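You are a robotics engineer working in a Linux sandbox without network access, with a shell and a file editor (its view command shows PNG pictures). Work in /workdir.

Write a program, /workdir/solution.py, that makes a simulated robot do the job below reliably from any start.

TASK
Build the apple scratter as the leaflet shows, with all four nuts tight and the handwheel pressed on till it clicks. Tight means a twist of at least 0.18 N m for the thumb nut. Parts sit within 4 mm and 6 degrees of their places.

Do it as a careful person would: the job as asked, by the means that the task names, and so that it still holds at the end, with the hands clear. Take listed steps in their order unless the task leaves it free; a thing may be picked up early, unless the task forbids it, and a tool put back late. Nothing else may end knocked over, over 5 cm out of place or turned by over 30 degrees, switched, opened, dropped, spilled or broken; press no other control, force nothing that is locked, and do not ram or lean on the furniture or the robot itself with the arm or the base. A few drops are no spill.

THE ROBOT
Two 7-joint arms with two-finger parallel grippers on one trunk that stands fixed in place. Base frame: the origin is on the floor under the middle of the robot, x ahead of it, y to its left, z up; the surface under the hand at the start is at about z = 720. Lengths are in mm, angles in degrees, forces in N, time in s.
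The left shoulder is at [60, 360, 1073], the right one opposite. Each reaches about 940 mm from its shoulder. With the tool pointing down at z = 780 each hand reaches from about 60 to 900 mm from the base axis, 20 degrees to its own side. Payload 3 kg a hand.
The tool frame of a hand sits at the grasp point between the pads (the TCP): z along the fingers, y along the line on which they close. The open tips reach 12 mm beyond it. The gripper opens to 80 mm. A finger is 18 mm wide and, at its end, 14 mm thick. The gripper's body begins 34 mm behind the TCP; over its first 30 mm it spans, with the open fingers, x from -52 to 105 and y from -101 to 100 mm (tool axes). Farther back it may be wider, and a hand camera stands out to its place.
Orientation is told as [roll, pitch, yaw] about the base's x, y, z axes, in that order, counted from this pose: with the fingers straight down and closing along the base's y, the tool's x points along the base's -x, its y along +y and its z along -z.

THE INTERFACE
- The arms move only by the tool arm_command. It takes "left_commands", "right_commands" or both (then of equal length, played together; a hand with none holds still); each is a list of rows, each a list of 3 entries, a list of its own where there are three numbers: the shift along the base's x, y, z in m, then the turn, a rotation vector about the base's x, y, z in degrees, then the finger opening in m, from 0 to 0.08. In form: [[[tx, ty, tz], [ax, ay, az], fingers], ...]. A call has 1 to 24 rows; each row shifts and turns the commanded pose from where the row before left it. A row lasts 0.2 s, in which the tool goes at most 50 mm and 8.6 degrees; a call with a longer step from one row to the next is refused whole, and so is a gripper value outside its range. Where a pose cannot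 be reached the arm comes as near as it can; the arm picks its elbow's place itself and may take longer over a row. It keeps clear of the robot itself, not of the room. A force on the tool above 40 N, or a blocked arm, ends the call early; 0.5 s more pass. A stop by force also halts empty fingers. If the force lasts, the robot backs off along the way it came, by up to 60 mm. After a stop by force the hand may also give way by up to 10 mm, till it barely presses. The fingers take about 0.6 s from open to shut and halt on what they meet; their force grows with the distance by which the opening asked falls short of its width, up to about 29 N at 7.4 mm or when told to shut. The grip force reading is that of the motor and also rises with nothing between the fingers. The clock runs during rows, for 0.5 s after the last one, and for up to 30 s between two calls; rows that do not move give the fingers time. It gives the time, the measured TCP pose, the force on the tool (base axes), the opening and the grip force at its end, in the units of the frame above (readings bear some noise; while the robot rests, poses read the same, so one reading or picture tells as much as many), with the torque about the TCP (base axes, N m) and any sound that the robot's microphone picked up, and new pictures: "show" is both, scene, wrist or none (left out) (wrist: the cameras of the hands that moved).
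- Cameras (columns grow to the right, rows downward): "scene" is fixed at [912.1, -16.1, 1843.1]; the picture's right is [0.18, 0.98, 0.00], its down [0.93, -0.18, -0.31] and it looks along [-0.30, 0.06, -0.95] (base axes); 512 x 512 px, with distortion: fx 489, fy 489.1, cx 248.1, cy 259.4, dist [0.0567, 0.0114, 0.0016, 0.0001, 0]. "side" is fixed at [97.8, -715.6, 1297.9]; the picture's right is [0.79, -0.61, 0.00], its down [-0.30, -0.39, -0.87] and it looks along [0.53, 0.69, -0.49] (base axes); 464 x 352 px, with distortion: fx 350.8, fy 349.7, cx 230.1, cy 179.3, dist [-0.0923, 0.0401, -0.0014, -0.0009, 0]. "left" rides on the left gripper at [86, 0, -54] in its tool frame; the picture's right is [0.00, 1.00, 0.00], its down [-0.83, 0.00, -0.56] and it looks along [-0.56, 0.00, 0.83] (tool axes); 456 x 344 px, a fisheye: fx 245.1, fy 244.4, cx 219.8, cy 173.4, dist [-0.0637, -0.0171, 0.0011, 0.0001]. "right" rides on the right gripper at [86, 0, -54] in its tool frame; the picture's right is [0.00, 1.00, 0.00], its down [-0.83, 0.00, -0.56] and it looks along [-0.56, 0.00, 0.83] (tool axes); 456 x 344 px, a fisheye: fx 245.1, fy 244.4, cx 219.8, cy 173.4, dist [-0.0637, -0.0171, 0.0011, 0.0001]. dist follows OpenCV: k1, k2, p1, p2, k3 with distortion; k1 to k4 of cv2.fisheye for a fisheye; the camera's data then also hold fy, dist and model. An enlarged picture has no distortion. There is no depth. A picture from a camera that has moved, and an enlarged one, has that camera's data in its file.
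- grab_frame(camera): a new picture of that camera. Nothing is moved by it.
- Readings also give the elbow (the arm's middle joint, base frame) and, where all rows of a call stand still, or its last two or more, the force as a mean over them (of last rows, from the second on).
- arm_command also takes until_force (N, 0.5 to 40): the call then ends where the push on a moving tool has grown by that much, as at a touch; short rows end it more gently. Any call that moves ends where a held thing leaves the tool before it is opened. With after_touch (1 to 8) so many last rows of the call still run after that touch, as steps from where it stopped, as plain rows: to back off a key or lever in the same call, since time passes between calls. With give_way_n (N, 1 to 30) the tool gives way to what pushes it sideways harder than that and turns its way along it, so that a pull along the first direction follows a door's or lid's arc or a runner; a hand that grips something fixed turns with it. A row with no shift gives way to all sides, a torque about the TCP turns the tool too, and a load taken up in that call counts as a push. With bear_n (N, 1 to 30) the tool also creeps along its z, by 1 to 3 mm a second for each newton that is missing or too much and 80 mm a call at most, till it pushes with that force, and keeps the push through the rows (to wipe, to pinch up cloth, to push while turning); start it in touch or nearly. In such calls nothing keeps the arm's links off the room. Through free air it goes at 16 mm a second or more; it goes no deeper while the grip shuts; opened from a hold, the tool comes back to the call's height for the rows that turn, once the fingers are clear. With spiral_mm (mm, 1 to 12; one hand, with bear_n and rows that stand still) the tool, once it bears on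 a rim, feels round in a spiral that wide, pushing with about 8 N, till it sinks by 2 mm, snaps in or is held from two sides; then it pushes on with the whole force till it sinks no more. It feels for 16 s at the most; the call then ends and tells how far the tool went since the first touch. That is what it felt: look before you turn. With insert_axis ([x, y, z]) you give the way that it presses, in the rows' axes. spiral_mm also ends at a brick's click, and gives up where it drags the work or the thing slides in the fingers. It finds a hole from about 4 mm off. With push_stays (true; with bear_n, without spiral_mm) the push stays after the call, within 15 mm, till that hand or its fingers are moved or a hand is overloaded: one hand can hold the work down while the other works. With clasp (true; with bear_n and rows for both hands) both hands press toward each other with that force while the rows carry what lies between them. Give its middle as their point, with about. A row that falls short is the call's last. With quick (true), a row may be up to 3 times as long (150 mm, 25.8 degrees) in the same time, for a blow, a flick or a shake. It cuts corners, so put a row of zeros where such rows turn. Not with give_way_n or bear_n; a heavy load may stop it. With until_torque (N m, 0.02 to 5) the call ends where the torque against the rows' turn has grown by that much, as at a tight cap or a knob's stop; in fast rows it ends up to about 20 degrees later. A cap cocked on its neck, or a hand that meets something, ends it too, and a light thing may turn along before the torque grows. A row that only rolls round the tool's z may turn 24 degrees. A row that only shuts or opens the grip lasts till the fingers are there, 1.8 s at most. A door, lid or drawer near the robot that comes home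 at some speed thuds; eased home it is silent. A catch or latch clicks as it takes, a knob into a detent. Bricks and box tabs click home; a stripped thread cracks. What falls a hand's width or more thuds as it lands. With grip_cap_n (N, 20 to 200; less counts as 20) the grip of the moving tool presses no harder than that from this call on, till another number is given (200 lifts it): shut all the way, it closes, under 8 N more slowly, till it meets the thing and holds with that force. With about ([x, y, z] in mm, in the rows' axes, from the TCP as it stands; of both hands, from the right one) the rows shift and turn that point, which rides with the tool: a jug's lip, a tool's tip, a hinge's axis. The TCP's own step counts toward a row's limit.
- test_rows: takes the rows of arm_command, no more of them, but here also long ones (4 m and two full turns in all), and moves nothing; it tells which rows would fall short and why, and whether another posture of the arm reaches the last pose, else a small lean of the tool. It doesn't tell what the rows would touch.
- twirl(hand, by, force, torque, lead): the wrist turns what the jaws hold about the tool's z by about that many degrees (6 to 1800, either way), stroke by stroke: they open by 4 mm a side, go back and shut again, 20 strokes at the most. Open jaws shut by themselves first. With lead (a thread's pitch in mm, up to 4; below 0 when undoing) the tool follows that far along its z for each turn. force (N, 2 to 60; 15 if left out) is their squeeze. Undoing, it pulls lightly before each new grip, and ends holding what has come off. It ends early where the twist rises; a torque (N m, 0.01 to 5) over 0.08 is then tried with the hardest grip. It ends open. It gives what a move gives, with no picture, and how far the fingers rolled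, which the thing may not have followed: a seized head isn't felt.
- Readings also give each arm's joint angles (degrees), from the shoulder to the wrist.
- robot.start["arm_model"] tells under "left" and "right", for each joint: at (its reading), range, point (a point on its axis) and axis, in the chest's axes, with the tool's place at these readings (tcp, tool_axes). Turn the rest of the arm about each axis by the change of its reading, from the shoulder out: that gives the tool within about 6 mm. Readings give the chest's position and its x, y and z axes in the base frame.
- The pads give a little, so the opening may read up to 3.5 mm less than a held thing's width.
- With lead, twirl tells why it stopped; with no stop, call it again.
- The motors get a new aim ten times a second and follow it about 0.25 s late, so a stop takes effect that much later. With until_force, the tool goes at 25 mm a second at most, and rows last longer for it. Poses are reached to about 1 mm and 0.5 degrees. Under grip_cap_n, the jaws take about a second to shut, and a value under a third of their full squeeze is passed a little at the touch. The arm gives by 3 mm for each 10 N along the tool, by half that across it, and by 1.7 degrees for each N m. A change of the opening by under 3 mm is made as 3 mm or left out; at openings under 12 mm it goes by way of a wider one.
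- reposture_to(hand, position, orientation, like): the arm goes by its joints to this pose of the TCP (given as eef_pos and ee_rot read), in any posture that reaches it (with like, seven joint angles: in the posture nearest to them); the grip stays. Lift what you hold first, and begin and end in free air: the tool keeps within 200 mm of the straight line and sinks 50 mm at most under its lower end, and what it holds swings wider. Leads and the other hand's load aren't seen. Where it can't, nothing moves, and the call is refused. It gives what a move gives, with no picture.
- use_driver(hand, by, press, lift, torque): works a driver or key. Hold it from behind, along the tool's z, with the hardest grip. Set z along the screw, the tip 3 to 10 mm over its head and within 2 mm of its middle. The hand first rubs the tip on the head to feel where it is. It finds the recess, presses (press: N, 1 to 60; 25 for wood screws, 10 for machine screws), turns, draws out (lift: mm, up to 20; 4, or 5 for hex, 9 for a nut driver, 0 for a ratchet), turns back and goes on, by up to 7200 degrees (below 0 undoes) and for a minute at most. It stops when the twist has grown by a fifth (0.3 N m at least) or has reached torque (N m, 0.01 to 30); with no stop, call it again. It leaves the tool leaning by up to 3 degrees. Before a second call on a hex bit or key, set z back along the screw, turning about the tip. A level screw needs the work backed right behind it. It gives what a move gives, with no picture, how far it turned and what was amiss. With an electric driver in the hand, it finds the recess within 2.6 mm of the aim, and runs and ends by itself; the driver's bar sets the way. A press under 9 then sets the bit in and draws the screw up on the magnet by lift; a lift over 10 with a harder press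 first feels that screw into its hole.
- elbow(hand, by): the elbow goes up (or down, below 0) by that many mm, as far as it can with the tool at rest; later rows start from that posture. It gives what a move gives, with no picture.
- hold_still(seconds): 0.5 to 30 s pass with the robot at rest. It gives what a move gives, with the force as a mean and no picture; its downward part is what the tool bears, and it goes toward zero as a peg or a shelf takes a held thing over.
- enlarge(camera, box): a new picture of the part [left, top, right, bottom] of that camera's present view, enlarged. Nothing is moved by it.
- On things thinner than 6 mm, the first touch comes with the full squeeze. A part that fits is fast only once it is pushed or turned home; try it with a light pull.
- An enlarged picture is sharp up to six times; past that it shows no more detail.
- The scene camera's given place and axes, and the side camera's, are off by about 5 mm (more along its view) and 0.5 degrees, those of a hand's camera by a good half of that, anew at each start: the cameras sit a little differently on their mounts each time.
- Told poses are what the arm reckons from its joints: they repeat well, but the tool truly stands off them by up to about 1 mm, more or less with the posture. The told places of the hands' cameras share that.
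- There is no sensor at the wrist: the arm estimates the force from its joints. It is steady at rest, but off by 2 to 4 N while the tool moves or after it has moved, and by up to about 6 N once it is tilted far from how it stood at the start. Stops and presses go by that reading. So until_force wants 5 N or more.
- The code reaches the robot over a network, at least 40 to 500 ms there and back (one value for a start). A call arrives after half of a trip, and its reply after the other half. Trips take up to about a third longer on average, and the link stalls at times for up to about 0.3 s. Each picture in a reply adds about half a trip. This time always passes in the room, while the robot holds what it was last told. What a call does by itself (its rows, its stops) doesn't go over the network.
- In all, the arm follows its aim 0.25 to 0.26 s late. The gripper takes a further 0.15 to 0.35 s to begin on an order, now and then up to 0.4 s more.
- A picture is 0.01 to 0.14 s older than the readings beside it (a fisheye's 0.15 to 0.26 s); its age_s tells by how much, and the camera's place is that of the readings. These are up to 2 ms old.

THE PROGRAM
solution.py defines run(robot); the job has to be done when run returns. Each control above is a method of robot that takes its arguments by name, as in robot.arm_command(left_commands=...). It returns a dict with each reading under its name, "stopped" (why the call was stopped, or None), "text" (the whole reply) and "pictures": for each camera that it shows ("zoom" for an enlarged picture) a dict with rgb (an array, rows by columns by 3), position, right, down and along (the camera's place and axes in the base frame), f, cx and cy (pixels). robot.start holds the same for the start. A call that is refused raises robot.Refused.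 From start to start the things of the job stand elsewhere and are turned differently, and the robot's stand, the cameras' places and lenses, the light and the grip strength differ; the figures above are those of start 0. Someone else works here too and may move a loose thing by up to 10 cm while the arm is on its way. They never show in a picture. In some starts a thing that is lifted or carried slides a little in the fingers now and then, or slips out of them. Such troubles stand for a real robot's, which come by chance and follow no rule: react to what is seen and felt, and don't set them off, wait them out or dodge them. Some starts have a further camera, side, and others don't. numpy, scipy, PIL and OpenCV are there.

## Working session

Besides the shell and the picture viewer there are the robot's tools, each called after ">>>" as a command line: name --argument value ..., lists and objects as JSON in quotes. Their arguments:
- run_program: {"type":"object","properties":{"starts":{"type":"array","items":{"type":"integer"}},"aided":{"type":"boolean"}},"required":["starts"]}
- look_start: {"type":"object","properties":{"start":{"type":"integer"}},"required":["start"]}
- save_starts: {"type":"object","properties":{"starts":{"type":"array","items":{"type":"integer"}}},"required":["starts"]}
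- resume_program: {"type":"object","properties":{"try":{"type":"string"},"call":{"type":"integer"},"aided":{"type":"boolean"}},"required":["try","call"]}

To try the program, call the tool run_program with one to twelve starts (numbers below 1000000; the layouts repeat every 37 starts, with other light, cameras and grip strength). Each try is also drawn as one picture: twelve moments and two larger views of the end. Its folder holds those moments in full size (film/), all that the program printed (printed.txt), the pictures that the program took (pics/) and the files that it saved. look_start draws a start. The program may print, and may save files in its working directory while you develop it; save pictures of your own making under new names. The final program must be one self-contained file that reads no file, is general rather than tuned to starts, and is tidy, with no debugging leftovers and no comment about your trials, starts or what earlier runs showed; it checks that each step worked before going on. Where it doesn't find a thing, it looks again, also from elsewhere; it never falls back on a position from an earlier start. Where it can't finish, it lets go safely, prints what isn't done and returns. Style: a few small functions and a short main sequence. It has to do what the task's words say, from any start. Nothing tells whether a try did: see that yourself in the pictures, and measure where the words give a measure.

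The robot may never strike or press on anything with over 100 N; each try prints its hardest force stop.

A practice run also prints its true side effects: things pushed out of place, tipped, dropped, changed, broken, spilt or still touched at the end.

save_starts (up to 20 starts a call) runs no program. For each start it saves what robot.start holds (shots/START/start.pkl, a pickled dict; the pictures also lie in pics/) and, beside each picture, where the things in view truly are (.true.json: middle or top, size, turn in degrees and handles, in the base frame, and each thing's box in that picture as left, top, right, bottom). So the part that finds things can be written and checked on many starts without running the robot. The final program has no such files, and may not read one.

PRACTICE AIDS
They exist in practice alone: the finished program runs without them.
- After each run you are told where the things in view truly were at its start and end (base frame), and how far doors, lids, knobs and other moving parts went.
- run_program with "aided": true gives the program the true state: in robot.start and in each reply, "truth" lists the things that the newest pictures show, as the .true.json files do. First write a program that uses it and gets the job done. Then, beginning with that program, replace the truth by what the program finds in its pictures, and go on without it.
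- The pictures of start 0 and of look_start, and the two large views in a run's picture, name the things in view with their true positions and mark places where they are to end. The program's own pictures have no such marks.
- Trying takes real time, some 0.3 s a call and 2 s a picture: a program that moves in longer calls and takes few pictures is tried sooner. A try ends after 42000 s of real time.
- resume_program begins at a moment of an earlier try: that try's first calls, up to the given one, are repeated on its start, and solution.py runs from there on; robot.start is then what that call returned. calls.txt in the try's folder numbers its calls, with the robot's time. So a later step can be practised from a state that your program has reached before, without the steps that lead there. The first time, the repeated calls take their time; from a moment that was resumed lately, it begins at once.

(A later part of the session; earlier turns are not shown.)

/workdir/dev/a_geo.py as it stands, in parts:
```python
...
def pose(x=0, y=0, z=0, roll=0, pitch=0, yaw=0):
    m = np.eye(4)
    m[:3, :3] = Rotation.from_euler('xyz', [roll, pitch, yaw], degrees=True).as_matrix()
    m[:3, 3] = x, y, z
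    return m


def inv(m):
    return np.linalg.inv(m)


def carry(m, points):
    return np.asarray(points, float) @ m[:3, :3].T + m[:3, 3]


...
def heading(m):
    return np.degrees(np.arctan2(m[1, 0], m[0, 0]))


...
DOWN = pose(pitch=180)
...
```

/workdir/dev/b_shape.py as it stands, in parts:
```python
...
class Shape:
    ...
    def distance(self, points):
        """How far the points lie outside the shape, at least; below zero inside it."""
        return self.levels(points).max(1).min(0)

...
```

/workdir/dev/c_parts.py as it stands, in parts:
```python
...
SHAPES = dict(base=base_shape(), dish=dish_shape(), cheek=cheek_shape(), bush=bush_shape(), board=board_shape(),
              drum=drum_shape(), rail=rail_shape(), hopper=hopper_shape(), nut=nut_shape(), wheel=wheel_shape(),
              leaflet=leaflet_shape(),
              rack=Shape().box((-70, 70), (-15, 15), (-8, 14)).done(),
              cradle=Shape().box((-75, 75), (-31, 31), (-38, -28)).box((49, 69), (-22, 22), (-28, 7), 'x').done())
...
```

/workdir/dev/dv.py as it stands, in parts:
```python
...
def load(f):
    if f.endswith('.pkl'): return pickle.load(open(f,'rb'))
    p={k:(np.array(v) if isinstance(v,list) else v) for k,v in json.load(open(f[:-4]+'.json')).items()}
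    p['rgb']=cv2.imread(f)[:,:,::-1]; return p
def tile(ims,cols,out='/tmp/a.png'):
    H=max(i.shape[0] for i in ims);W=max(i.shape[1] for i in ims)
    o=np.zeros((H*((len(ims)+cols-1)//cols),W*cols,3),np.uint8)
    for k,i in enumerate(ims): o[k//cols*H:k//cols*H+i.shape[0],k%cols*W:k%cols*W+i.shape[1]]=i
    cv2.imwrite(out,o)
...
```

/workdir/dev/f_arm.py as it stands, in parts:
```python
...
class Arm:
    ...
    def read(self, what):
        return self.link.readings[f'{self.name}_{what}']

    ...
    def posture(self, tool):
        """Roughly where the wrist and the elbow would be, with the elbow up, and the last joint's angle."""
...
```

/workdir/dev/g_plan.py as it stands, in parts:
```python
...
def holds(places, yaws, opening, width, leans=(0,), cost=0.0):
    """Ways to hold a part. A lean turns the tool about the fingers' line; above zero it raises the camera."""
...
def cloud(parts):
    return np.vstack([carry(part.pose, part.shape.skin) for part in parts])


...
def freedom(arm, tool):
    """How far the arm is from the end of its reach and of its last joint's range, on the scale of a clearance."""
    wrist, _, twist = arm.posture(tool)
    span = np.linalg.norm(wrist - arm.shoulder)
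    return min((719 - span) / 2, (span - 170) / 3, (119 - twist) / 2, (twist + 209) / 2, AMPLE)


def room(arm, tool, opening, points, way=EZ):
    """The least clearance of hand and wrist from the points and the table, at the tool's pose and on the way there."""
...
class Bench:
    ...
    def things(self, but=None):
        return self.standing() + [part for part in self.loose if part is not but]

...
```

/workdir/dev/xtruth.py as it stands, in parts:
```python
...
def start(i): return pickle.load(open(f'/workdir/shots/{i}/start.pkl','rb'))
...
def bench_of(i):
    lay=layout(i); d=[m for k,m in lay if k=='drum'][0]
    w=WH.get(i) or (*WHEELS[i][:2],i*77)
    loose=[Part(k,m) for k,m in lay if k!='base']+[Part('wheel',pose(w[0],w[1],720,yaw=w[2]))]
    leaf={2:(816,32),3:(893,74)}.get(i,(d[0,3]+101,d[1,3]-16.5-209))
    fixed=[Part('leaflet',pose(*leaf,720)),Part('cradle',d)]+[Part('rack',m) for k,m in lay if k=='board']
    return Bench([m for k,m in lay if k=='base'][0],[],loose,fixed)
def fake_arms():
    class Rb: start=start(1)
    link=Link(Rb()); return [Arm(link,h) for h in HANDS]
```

```bash
cd /workdir && cat > /tmp/p2.py <<'E'
exec(open('/workdir/dev/dv.py').read()); exec(open('/workdir/dev/xtruth.py').read())
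arms=fake_arms()
CASES=[(3,'nut',829,31),(3,'nut',847,-44),(4,'nut',826,-9),(6,'rail',791,-59),(7,'bush',819,-34),(13,'wheel',896,-132),(14,'wheel',942,-252),(15,'nut',874,43),(15,'wheel',932,-237),(18,'bush',787,10),(23,'nut',817,-13),(25,'nut',881,222),(26,'nut',834,-25),(26,'nut',914,249),(29,'rail',619,-144),(33,'nut',838,-15),(33,'nut',867,-84)]
def mk(place,yaw,lean,side,short):
    sink = 12 * np.cos(np.radians(lean)) + 9 * np.sin(np.radians(abs(lean))) - 12
    return pose(*np.add(place,(0,0,sink)), yaw=yaw) @ pose(short, pitch=lean) @pose(roll=side)@ DOWN
for i,kind,x,y in CASES[int(sys.argv[1])::2]:
    b=bench_of(i); p=min([p for p in b.loose if p.kind==kind],key=lambda p:np.hypot(p.pose[0,3]-x,p.pose[1,3]-y))
    pts=cloud(b.things(but=p)); t=time.time()
    P=dict(nut=[((0,0,21),y,38) for y in range(0,360,10)],bush=[((0,0,23),y,38) for y in (90,-90)]+[((0,0,23),y,44) for y in (0,180)],rail=[((0,d,15),y,32) for d in (0,-45,45,-70,70) for y in (90,-90)],wheel=[((0,0,22.5),y,40) for y in range(0,360,10)])[kind]
    line=f'{i} {kind}({x},{y}) base({b.base[0,3]:.0f},{b.base[1,3]:.0f},{heading(b.base):.0f})'
    for sides in ((0,),(8,-8),(15,-15)):
        best=(-99,)
        for arm,(pl,yaw,op),lean,side in itertools.product(arms,P,range(-30,51,5),sides):
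            tool=p.pose@mk(pl,yaw,lean,side,4*np.sign(lean)+.05*lean)
            if freedom(arm,tool)<=best[0]: continue
            r=room(arm,tool,op,pts)
            if r>best[0]: best=(r,arm.name[0],pl[1],yaw,lean,side,freedom(arm,tool))
        line+=' | %.1f %s d%d y%d l%d s%d f%.0f'%best
    print(line,f'{time.time()-t:.0f}s',flush=True)
E
(python3 /tmp/p2.py 0 > /tmp/o1 2>&1 & python3 /tmp/p2.py 1 > /tmp/o2 2>&1; wait); sort -n /tmp/o1 /tmp/o2
```

```text
3 nut(829,31) base(621,11,-92) | 2.2 l d0 y150 l30 s0 f2 | 2.9 l d0 y0 l-25 s-8 f7 | 5.0 l d0 y20 l-20 s-15 f6 3s
3 nut(847,-44) base(621,11,-92) | 3.0 r d0 y260 l45 s0 f9 | 2.0 r d0 y270 l45 s8 f12 | 2.6 r d0 y240 l45 s-15 f4 3s
4 nut(826,-9) base(632,49,-92) | 4.9 r d0 y0 l25 s0 f12 | 8.7 r d0 y350 l25 s-8 f12 | 8.8 r d0 y340 l25 s-15 f12 3s
6 rail(791,-59) base(590,-46,-87) | -0.1 l d70 y90 l45 s0 f7 | 0.7 r d-70 y90 l-15 s-8 f12 | 7.4 r d-70 y-90 l25 s15 f12 1s
7 bush(819,-34) base(629,19,-87) | 1.2 r d0 y0 l20 s0 f10 | 4.3 r d0 y0 l15 s-8 f12 | 7.2 r d0 y0 l15 s-15 f12 0s
13 wheel(896,-132) base(626,111,-92) | 2.0 r d0 y310 l45 s0 f5 | 1.9 r d0 y320 l50 s8 f7 | 2.6 r d0 y150 l-30 s-15 f3 2s
14 wheel(942,-252) base(597,52,-88) | 0.3 r d0 y270 l40 s0 f0 | 0.4 r d0 y260 l40 s-8 f0 | 0.6 r d0 y290 l40 s15 f1 1s
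15 nut(874,43) base(667,72,-94) | -0.1 l d0 y200 l45 s0 f-0 | -0.1 l d0 y260 l35 s-8 f-0 | -0.0 l d0 y180 l45 s-15 f-0 2s
15 wheel(932,-237) base(667,72,-94) | 4.0 r d0 y110 l40 s0 f4 | 4.2 r d0 y100 l40 s-8 f4 | 4.2 r d0 y100 l40 s-15 f4 1s
18 bush(787,10) base(641,106,-93) | 4.0 l d0 y180 l-5 s0 f4 | 2.7 r d0 y0 l0 s-8 f3 | 8.0 r d0 y0 l-10 s-15 f8 1s
23 nut(817,-13) base(655,-7,-90) | 4.3 r d0 y70 l15 s0 f5 | 3.3 r d0 y290 l-20 s8 f7 | 4.5 r d0 y320 l-5 s-15 f4 4s
25 nut(881,222) base(637,-40,-91) | 4.4 l d0 y70 l15 s0 f6 | 4.6 l d0 y70 l20 s8 f5 | 5.6 l d0 y80 l15 s15 f6 3s
26 nut(834,-25) base(683,-38,-91) | -0.0 r d0 y130 l15 s0 f-0 | 1.3 r d0 y340 l-15 s-8 f1 | 3.5 r d0 y350 l-10 s-15 f4 3s
26 nut(914,249) base(683,-38,-91) | -0.3 l d0 y110 l25 s0 f3 | 3.7 l d0 y280 l-25 s-8 f4 | 2.9 l d0 y100 l25 s15 f3 2s
29 rail(619,-144) base(586,37,-84) | 6.1 l d-70 y-90 l40 s0 f12 | 7.6 l d-70 y-90 l35 s-8 f12 | 8.0 l d-70 y-90 l35 s-15 f12 3s
33 nut(838,-15) base(686,-37,-89) | -0.3 r d0 y190 l20 s0 f3 | -0.1 r d0 y330 l-25 s-8 f-0 | -0.0 l d0 y290 l-20 s15 f-0 3s
33 nut(867,-84) base(686,-37,-89) | 0.9 r d0 y210 l20 s0 f2 | 2.0 r d0 y20 l-20 s8 f2 | 3.7 r d0 y190 l20 s-15 f4 2s
```

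```bash
cd /workdir && python3 - <<'E'
s=open('/tmp/p2.py').read()
s=s.replace("    pts=cloud(b.things(but=p))","    e=np.sign(b.base[0,1]); b.base=b.base@pose(y=-45*e); bl=[q.kind for q in b.loose if SHAPES['base'].distance(carry(inv(b.base),cloud([q]))).min()<4]\n    pts=cloud(b.things(but=p))")
s=s.replace("((0,),(8,-8),(15,-15))","((0,),(8,-8))").replace("print(line,","print(line,bl,").replace("range(0,360,10)],bush","range(0,360,15)],bush").replace("range(-30,51,5)","(0,10,-10,20,-20,30,40)")
open('/tmp/p3.py','w').write(s)
E
(python3 /tmp/p3.py 0 > /tmp/o1 2>&1 & python3 /tmp/p3.py 1 > /tmp/o2 2>&1; wait); sort -n /tmp/o1 /tmp/o2
cat > /tmp/map.py <<'E'
exec(open('/workdir/dev/dv.py').read()); exec(open('/workdir/dev/xtruth.py').read())
def plan_map(b,label='',s=.5):
    im=np.full((int(900*s),int(1200*s),3),235,np.uint8)
    P=lambda p:np.int32(np.c_[(600-p[:,1])*s,(1100-p[:,0])*s])
    for t in sorted(b.things(),key=lambda t:t.kind not in('rack','cradle','leaflet')):
        for h in t.shape.hulls: cv2.polylines(im,[cv2.convexHull(P(carry(t.pose,h.points)))],True,(0,0,0) if t.kind not in('rack','cradle','leaflet') else (150,150,150),1)
    for y in (360,-360): cv2.circle(im,tuple(P(np.array([[60,y]]))[0].tolist()),int(795*s),(0,0,255))
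    cv2.putText(im,label,(3,14),0,.5,(255,0,0)); return im
if __name__=='__main__': tile([plan_map(bench_of(int(i)),i) for i in sys.argv[1:]],3)
E
python3 /tmp/map.py 3 6 7 15 25 26 29 33 23
```

```text
3 nut(829,31) base(576,13,-92) | 5.7 l d0 y0 l-20 s0 f8 | 7.4 l d0 y15 l-20 s-8 f7 [] 0s
3 nut(847,-44) base(576,13,-92) | 2.8 r d0 y255 l40 s0 f3 | 3.5 r d0 y270 l40 s8 f9 [] 0s
4 nut(826,-9) base(587,51,-92) | 6.4 r d0 y45 l40 s0 f8 | 5.8 r d0 y345 l40 s-8 f12 [] 0s
6 rail(791,-59) base(545,-48,-87) | -1.4 l d45 y-90 l-20 s0 f-1 | 0.6 r d-70 y90 l-20 s-8 f12 [] 0s
7 bush(819,-34) base(584,17,-87) | 7.5 r d0 y90 l30 s0 f7 | 5.7 r d0 y90 l40 s8 f12 [] 0s
13 wheel(896,-132) base(581,113,-92) | -0.4 r d0 y230 l40 s0 f-0 | 1.0 r d0 y320 l40 s8 f5 [] 0s
14 wheel(942,-252) base(552,50,-88) | 0.3 r d0 y270 l40 s0 f0 | 0.4 r d0 y260 l40 s-8 f0 [] 0s
15 nut(874,43) base(622,75,-94) | -2.5 l d0 y210 l40 s0 f-2 | -1.7 l d0 y270 l40 s-8 f-2 [] 0s
15 wheel(932,-237) base(622,75,-94) | 4.0 r d0 y110 l40 s0 f4 | 4.2 r d0 y100 l40 s-8 f4 [] 0s
18 bush(787,10) base(596,108,-93) | 4.2 r d0 y90 l10 s0 f8 | 6.9 r d0 y90 l10 s8 f10 [] 0s
23 nut(817,-13) base(610,-7,-90) | 4.9 r d0 y150 l40 s0 f5 | 4.3 r d0 y135 l40 s-8 f8 [] 1s
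25 nut(881,222) base(592,-39,-91) | -0.2 l d0 y75 l20 s0 f12 | 3.9 l d0 y75 l20 s8 f8 [] 0s
26 nut(834,-25) base(638,-37,-91) | 1.3 r d0 y255 l-20 s0 f1 | 0.5 r d0 y90 l20 s8 f0 ['rail', 'nut'] 0s
26 nut(914,249) base(638,-37,-91) | -0.2 l d0 y135 l30 s0 f-0 | -0.0 l d0 y255 l-20 s8 f-0 ['rail', 'nut'] 0s
29 rail(619,-144) base(541,32,-84) | 6.0 r d-70 y-90 l40 s0 f12 | 7.6 l d-70 y-90 l40 s-8 f12 [] 1s
33 nut(838,-15) base(641,-38,-89) | 0.5 r d0 y330 l-20 s0 f1 | -0.1 l d0 y75 l30 s-8 f-0 ['rail'] 0s
33 nut(867,-84) base(641,-38,-89) | -0.2 r d0 y45 l-20 s0 f-0 | 1.3 r d0 y255 l40 s8 f6 ['rail'] 0s
```

View /tmp/a.png

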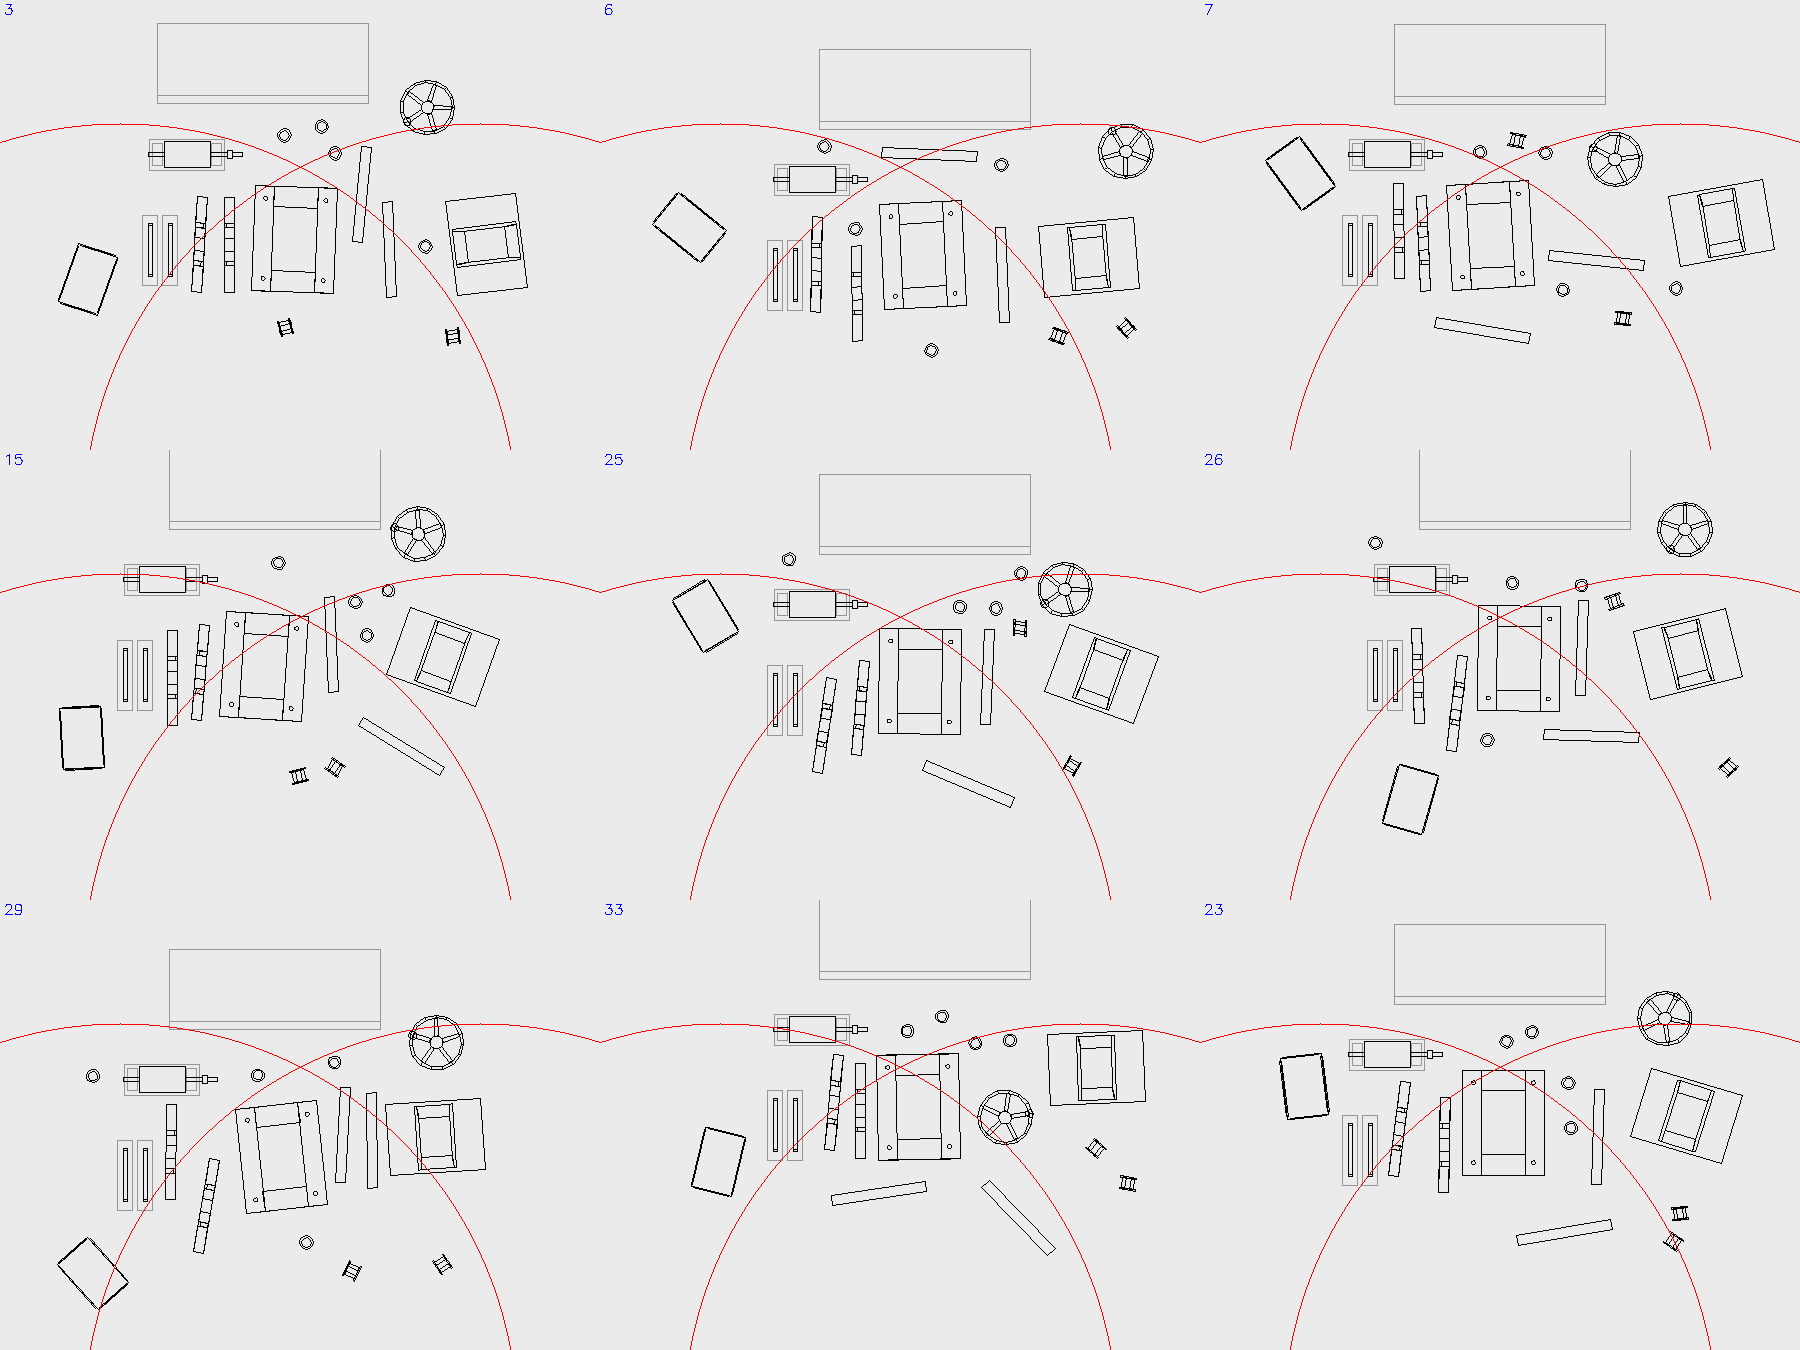

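```bash
cd /workdir && cat > /tmp/p4.py <<'E'
exec(open('/workdir/dev/dv.py').read()); exec(open('/workdir/dev/xtruth.py').read())
arms=fake_arms()
for i,x,y,a in ((3,847,-44,1),(15,874,43,0)):
  b=bench_of(i); p=min([p for p in b.loose if p.kind=='nut'],key=lambda p:np.hypot(p.pose[0,3]-x,p.pose[1,3]-y)); arm=arms[a]
  az=np.degrees(np.arctan2(y-arm.shoulder[1],x-arm.shoulder[0]))
  for lean in (20,30,40,-20,-30):
    for dy in (0,):
      h=holds([(0,0,21)],[0],38,26,[lean])[0]
      for flip in (0,180):
        tool=pose(x,y,720,yaw=az+dy+flip)@h.pose
        w,e,tw=arm.posture(tool)
        if freedom(arm,tool)>-12: print(i,lean,flip,'tool z',tool[:3,2],'cam',tool[:3,0],'span %.0f'%np.linalg.norm(w-arm.shoulder),'twist %.0f'%tw,w,[(t.kind,round(room(arm,tool,38,cloud([t])))) for t in b.things(but=p) if room(arm,tool,38,cloud([t]))<min(11,freedom(arm,tool)-.1)])
E
python3 /tmp/p4.py; cat dev/x4.py; python3 -c "
import pickle;s=pickle.load(open('shots/1/start.pkl','rb'));print(s['arm_model']['left']['range'],s['arm_model']['right']['range'])"
```

```text
3 20 180 tool z [ 0.32  0.13 -0.94] cam [0.87 0.35 0.34] span 711 twist -180 [ 701.78 -102.31  907.77] [('base', -24)]
3 30 180 tool z [ 0.46  0.19 -0.87] cam [0.8  0.32 0.5 ] span 692 twist -180 [ 676.06 -112.64  879.16] [('base', -13)]
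3 40 180 tool z [ 0.6   0.24 -0.77] cam [0.71 0.29 0.64] span 681 twist -180 [ 655.4  -120.93  845.98] [('base', -2), ('nut', 7)]
3 -20 0 tool z [ 0.32  0.13 -0.94] cam [-0.87 -0.35 -0.34] span 711 twist 0 [ 701.78 -102.31  907.77] [('base', -24)]
3 -30 0 tool z [ 0.46  0.19 -0.87] cam [-0.8  -0.32 -0.5 ] span 692 twist 0 [ 676.06 -112.64  879.16] [('base', -13), ('leaflet', 7), ('cradle', 7), ('rack', 7), ('rack', 7), ('dish', 7), ('cheek', 7), ('rail', 7), ('bush', 7), ('cheek', 7), ('rail', 7), ('bush', 7), ('board', 7), ('board', 7), ('drum', 7), ('hopper', 7), ('nut', 7), ('nut', 7), ('nut', 7), ('wheel', 7)]
15 20 180 tool z [ 0.32 -0.12 -0.94] cam [ 0.88 -0.34  0.34] span 736 twist -180 [728.18  99.79 907.77] []
15 30 180 tool z [ 0.47 -0.18 -0.87] cam [ 0.81 -0.31  0.5 ] span 716 twist -180 [702.35 109.85 879.16] [('base', -19)]
15 40 180 tool z [ 0.6  -0.23 -0.77] cam [ 0.71 -0.28  0.64] span 705 twist -180 [681.61 117.93 845.98] [('base', -14), ('cheek', -28), ('cheek', 6)]
15 -20 0 tool z [ 0.32 -0.12 -0.94] cam [-0.88  0.34 -0.34] span 736 twist 0 [728.18  99.79 907.77] []
15 -30 0 tool z [ 0.47 -0.18 -0.87] cam [-0.81  0.31 -0.5 ] span 716 twist 0 [702.35 109.85 879.16] [('base', -19)]

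def run(robot):
    link=Link(robot); L,R=Arm(link,'left'),Arm(link,'right'); out=[]
    L.go(pose(400,480,1080)@DOWN)
    for k,goal in enumerate([pose(600,-330,900,yaw=-35),pose(600,-330,900,yaw=55),pose(330,-200,900,yaw=140),pose(700,-200,900,yaw=100)]):
        R.go(goal@DOWN,rest=3)
        for cam in ('side','scene'):
            v=View(robot.start['pictures'][cam]); c=carry(R.tool,[[0,0,-150]]); u=v.project(c)[0]; h=230*v.lens['f']/np.linalg.norm(c[0]-v.pose[:3,3]); H,W=v.rgb.shape[:2]
            try:
                p=link.call('enlarge',camera=cam,box=[int(max(0,u[0]-h)),int(max(0,u[1]-h)),int(min(W,u[0]+h)),int(min(H,u[1]+h))])['pictures']['zoom']
                out.append(dict(picture=p,tool=R.tool,elbow=R.read('elbow'),joints=R.read('joint angles')))
            except Exception as e: print(e)
    pickle.dump(out,open('views.pkl','wb'))
    R.go(pose(600,-360,900,yaw=180)@DOWN)
    for lean in (0,15,25,35,45):
        goal=pose(960,-360,745,yaw=180)@pose(pitch=lean)@DOWN
        poses=[raised(pose(-250+k*30)@goal,150-k*30) for k in range(6)]+[pose(-100+k*10)@goal for k in range(1,11)]
        r=link.call('test_rows',right_commands=R.rows(poses)); print(lean,r['text'][:260],[k for k in r if k not in link.robot.start])
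        for lo in range(770,900,5):
            g=pose(60+lo,-360,745,yaw=180)@pose(pitch=lean)@DOWN
            r=link.call('test_rows',right_commands=R.rows([raised(pose(-100)@g,100),pose(-20)@g,g]))
            if 'every row' not in r['text']: print('   limit',lo,round(np.linalg.norm(R.posture(g)[0]-R.shoulder),1),r['text'][:150]); break
[[-164.0, 164.0], [-99.0, 99.0], [-164.0, 164.0], [6.0, 174.0], [-164.0, 164.0], [-33.0, 179.0], [-209.0, 119.0]] [[-164.0, 164.0], [-99.0, 99.0], [-164.0, 164.0], [6.0, 174.0], [-164.0, 164.0], [-33.0, 179.0], [-209.0, 119.0]]
```

```bash
cd /workdir && python3 - <<'E'
s=open('/tmp/p2.py').read()
s=s.replace("for sides in ((0,),(8,-8),(15,-15)):","for sides in (((0,0),),((24,0),(-24,0)),((0,-8),(0,8),(24,8),(-24,-8),(24,-8),(-24,8))):")
s=s.replace("for arm,(pl,yaw,op),lean,side in","for arm,(pl,yaw,op),lean,(off,side) in").replace("4*np.sign(lean)+.05*lean)","4*np.sign(lean)+.05*lean)@pose(y=off); op=80 if off else op")
s=s.replace("range(-30,51,5)","(0,5,-5,10,-10,15,-15,20,-20,25,30,40)").replace("lean,side,freedom","lean,side,off,freedom").replace("s%d f","s%d o%d f").replace("range(0,360,10)],bush","range(0,360,15)],bush")
s=s.replace("(13,'wheel',896,-132),(14,'wheel',942,-252),","").replace("(15,'wheel',932,-237),","")
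open('/tmp/p3.py','w').write(s)
E
(python3 /tmp/p3.py 0 > /tmp/o1 2>&1 & python3 /tmp/p3.py 1 > /tmp/o2 2>&1; wait); sort -n /tmp/o1 /tmp/o2
```

```text
3 nut(829,31) base(621,11,-92) | 2.2 l d0 y150 l30 s0 o0 f2 | 1.7 l d0 y195 l15 s0 o-24 f2 | 4.5 l d0 y30 l-15 s-8 o24 f4 2s
3 nut(847,-44) base(621,11,-92) | 2.4 r d0 y225 l40 s0 o0 f10 | 8.1 r d0 y270 l40 s0 o-24 f10 | 5.9 r d0 y210 l40 s-8 o24 f12 2s
4 nut(826,-9) base(632,49,-92) | 4.9 r d0 y0 l25 s0 o0 f12 | 3.7 r d0 y0 l25 s0 o24 f12 | 7.0 r d0 y75 l30 s8 o-24 f7 2s
6 rail(791,-59) base(590,-46,-87) | -0.4 r d-45 y90 l15 s0 o0 f-0 | 5.3 r d-70 y-90 l25 s0 o-24 f12 | 8.5 r d-70 y-90 l25 s8 o-24 f12 2s
7 bush(819,-34) base(629,19,-87) | 1.2 r d0 y0 l20 s0 o0 f10 | -0.9 r d0 y90 l10 s0 o-24 f-1 | 5.9 r d0 y90 l30 s8 o24 f7 1s
15 nut(874,43) base(667,72,-94) | -2.3 l d0 y240 l25 s0 o0 f-2 | -0.3 l d0 y225 l25 s0 o24 f-0 | -0.3 l d0 y255 l40 s-8 o24 f-0 1s
18 bush(787,10) base(641,106,-93) | 4.0 l d0 y180 l-5 s0 o0 f4 | -0.1 r d0 y90 l25 s0 o-24 f6 | 4.5 l d0 y180 l-5 s8 o24 f4 1s
23 nut(817,-13) base(655,-7,-90) | 1.2 r d0 y60 l15 s0 o0 f3 | 3.2 r d0 y60 l10 s0 o24 f3 | 2.9 r d0 y240 l-10 s8 o0 f3 3s
25 nut(881,222) base(637,-40,-91) | 1.1 l d0 y75 l15 s0 o0 f7 | 5.8 l d0 y75 l15 s0 o-24 f6 | 6.9 l d0 y75 l15 s-8 o-24 f7 2s
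26 nut(834,-25) base(683,-38,-91) | -0.4 l d0 y30 l40 s0 o0 f-0 | -0.2 r d0 y180 l25 s0 o-24 f-0 | 0.4 r d0 y90 l10 s-8 o24 f1 2s
26 nut(914,249) base(683,-38,-91) | -0.2 l d0 y135 l30 s0 o0 f-0 | 2.2 l d0 y105 l25 s0 o-24 f5 | 4.7 l d0 y105 l30 s8 o-24 f8 1s
29 rail(619,-144) base(586,37,-84) | 6.1 l d-70 y-90 l40 s0 o0 f12 | -0.0 l d70 y-90 l40 s0 o24 f12 | 7.9 l d-70 y-90 l40 s8 o24 f12 5s
33 nut(838,-15) base(686,-37,-89) | -0.3 l d0 y150 l25 s0 o0 f-0 | -0.1 r d0 y120 l20 s0 o24 f-0 | -0.0 r d0 y75 l-15 s-8 o24 f-0 2s
33 nut(867,-84) base(686,-37,-89) | 0.9 r d0 y210 l20 s0 o0 f2 | 3.4 r d0 y15 l-20 s0 o-24 f3 | 4.3 r d0 y195 l25 s-8 o24 f7 2s
```

```bash
cd /workdir && python3 - <<'E'
s=open('/tmp/p3.py').read()
s=s.replace("    pts=cloud(b.things(but=p))","    e=np.sign(b.base[0,1]); b.base=b.base@pose(y=-float(sys.argv[2])*e); bl=[q.kind for q in b.loose if SHAPES['base'].distance(carry(inv(b.base),cloud([q]))).min()<4]\n    pts=cloud(b.things(but=p))").replace("print(line,","print(line,bl,")
s=s.replace("for i,kind,x,y in CASES[int(sys.argv[1])::2]:","for i,kind,x,y in [(15,'nut',874,43),(26,'nut',834,-25),(33,'nut',838,-15),(23,'nut',817,-13),(3,'nut',829,31)]:")
s=s.replace("if freedom(arm,tool)<=best[0]","if freedom(arm,tool)<=max(0,best[0])").replace("best=(-99,)","best=(-99,'',0,0,0,0,0,0)")
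open('/tmp/p5.py','w').write(s)
E
(for d in 0 45; do echo $d; python3 /tmp/p5.py 0 $d; done > /tmp/o1 2>&1 & for d in 90 130; do echo $d; python3 /tmp/p5.py 1 $d; done > /tmp/o2 2>&1; wait); cat /tmp/o1 /tmp/o2
```

```text
0
15 nut(874,43) base(667,72,-94) | -9.3 l d0 y255 l40 s0 o0 f6 | -7.4 l d0 y255 l40 s0 o-24 f9 | -0.7 l d0 y270 l40 s8 o-24 f10 [] 1s
26 nut(834,-25) base(683,-38,-91) | -0.9 r d0 y105 l25 s0 o0 f12 | -0.3 r d0 y180 l30 s0 o-24 f1 | 0.4 r d0 y90 l10 s-8 o24 f1 [] 2s
33 nut(838,-15) base(686,-37,-89) | -1.9 r d0 y195 l20 s0 o0 f2 | -1.4 l d0 y165 l40 s0 o-24 f11 | -0.4 r d0 y135 l20 s-8 o24 f10 [] 2s
23 nut(817,-13) base(655,-7,-90) | 1.2 r d0 y60 l15 s0 o0 f3 | 3.2 r d0 y60 l10 s0 o24 f3 | 2.9 r d0 y240 l-10 s8 o0 f3 [] 3s
3 nut(829,31) base(621,11,-92) | 2.2 l d0 y150 l30 s0 o0 f2 | 1.7 l d0 y195 l15 s0 o-24 f2 | 4.5 l d0 y30 l-15 s-8 o24 f4 [] 2s
45
15 nut(874,43) base(622,75,-94) | -39.0 l d0 y240 l40 s0 o0 f7 | -17.5 l d0 y285 l40 s0 o-24 f4 | -10.4 l d0 y300 l40 s8 o-24 f3 [] 1s
26 nut(834,-25) base(638,-37,-91) | 1.3 r d0 y255 l-20 s0 o0 f1 | 1.4 l d0 y60 l25 s0 o-24 f2 | 2.7 r d0 y120 l15 s8 o-24 f3 ['rail', 'nut'] 2s
33 nut(838,-15) base(641,-38,-89) | 0.5 r d0 y330 l-20 s0 o0 f1 | 3.2 r d0 y315 l-20 s0 o-24 f4 | 1.3 r d0 y330 l-20 s-8 o-24 f1 ['rail'] 2s
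23 nut(817,-13) base(610,-7,-90) | 4.9 r d0 y150 l40 s0 o0 f5 | 2.6 r d0 y165 l40 s0 o-24 f3 | 4.4 r d0 y315 l-20 s8 o24 f4 [] 3s
3 nut(829,31) base(576,13,-92) | 5.7 l d0 y0 l-20 s0 o0 f8 | 7.5 l d0 y15 l-20 s0 o24 f8 | 10.3 l d0 y135 l20 s-8 o24 f11 [] 2s
90
15 nut(874,43) base(577,78,-94) | -7.5 l d0 y255 l30 s0 o0 f1 | -1.6 l d0 y285 l40 s0 o-24 f4 | 3.4 l d0 y300 l40 s8 o-24 f3 [] 1s
26 nut(834,-25) base(593,-36,-91) | 3.9 r d0 y165 l40 s0 o0 f4 | 2.1 r d0 y180 l40 s0 o-24 f2 | 4.7 r d0 y165 l40 s-8 o-24 f5 ['rail', 'nut'] 2s
33 nut(838,-15) base(596,-39,-89) | 0.0 l d0 y105 l25 s0 o0 f0 | 2.4 r d0 y240 l40 s0 o-24 f2 | 3.2 r d0 y225 l40 s-8 o-24 f5 ['rail'] 2s
23 nut(817,-13) base(565,-7,-90) | 4.9 r d0 y150 l40 s0 o0 f5 | 12.0 r d0 y150 l40 s0 o-24 f12 | 12.0 r d0 y165 l30 s8 o-24 f12 [] 2s
3 nut(829,31) base(531,14,-92) | 10.5 l d0 y30 l-20 s0 o0 f11 | 12.0 l d0 y210 l25 s0 o-24 f12 | 12.0 l d0 y210 l25 s-8 o-24 f12 ['bush'] 1s
130
15 nut(874,43) base(537,81,-94) | 5.7 l d0 y255 l40 s0 o0 f6 | 8.6 l d0 y270 l40 s0 o-24 f9 | 8.7 l d0 y285 l40 s8 o-24 f9 ['bush'] 1s
26 nut(834,-25) base(553,-36,-91) | 4.7 r d0 y315 l-20 s0 o0 f5 | 12.0 r d0 y165 l40 s0 o-24 f12 | 11.4 r d0 y180 l40 s8 o-24 f11 ['rail', 'nut'] 2s
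33 nut(838,-15) base(556,-39,-89) | 3.5 r d0 y225 l40 s0 o0 f4 | 5.1 r d0 y30 l-20 s0 o24 f5 | 9.5 r d0 y240 l40 s8 o-24 f11 ['rail'] 2s
23 nut(817,-13) base(525,-7,-90) | 6.9 l d0 y45 l20 s0 o0 f7 | 12.0 l d0 y45 l25 s0 o-24 f12 | 12.0 r d0 y150 l40 s8 o0 f12 ['rail'] 2s
3 nut(829,31) base(491,16,-92) | 12.0 l d0 y210 l25 s0 o0 f12 | 12.0 l d0 y15 l-20 s0 o-24 f12 | 12.0 l d0 y15 l-20 s8 o-24 f12 ['bush'] 1s
```

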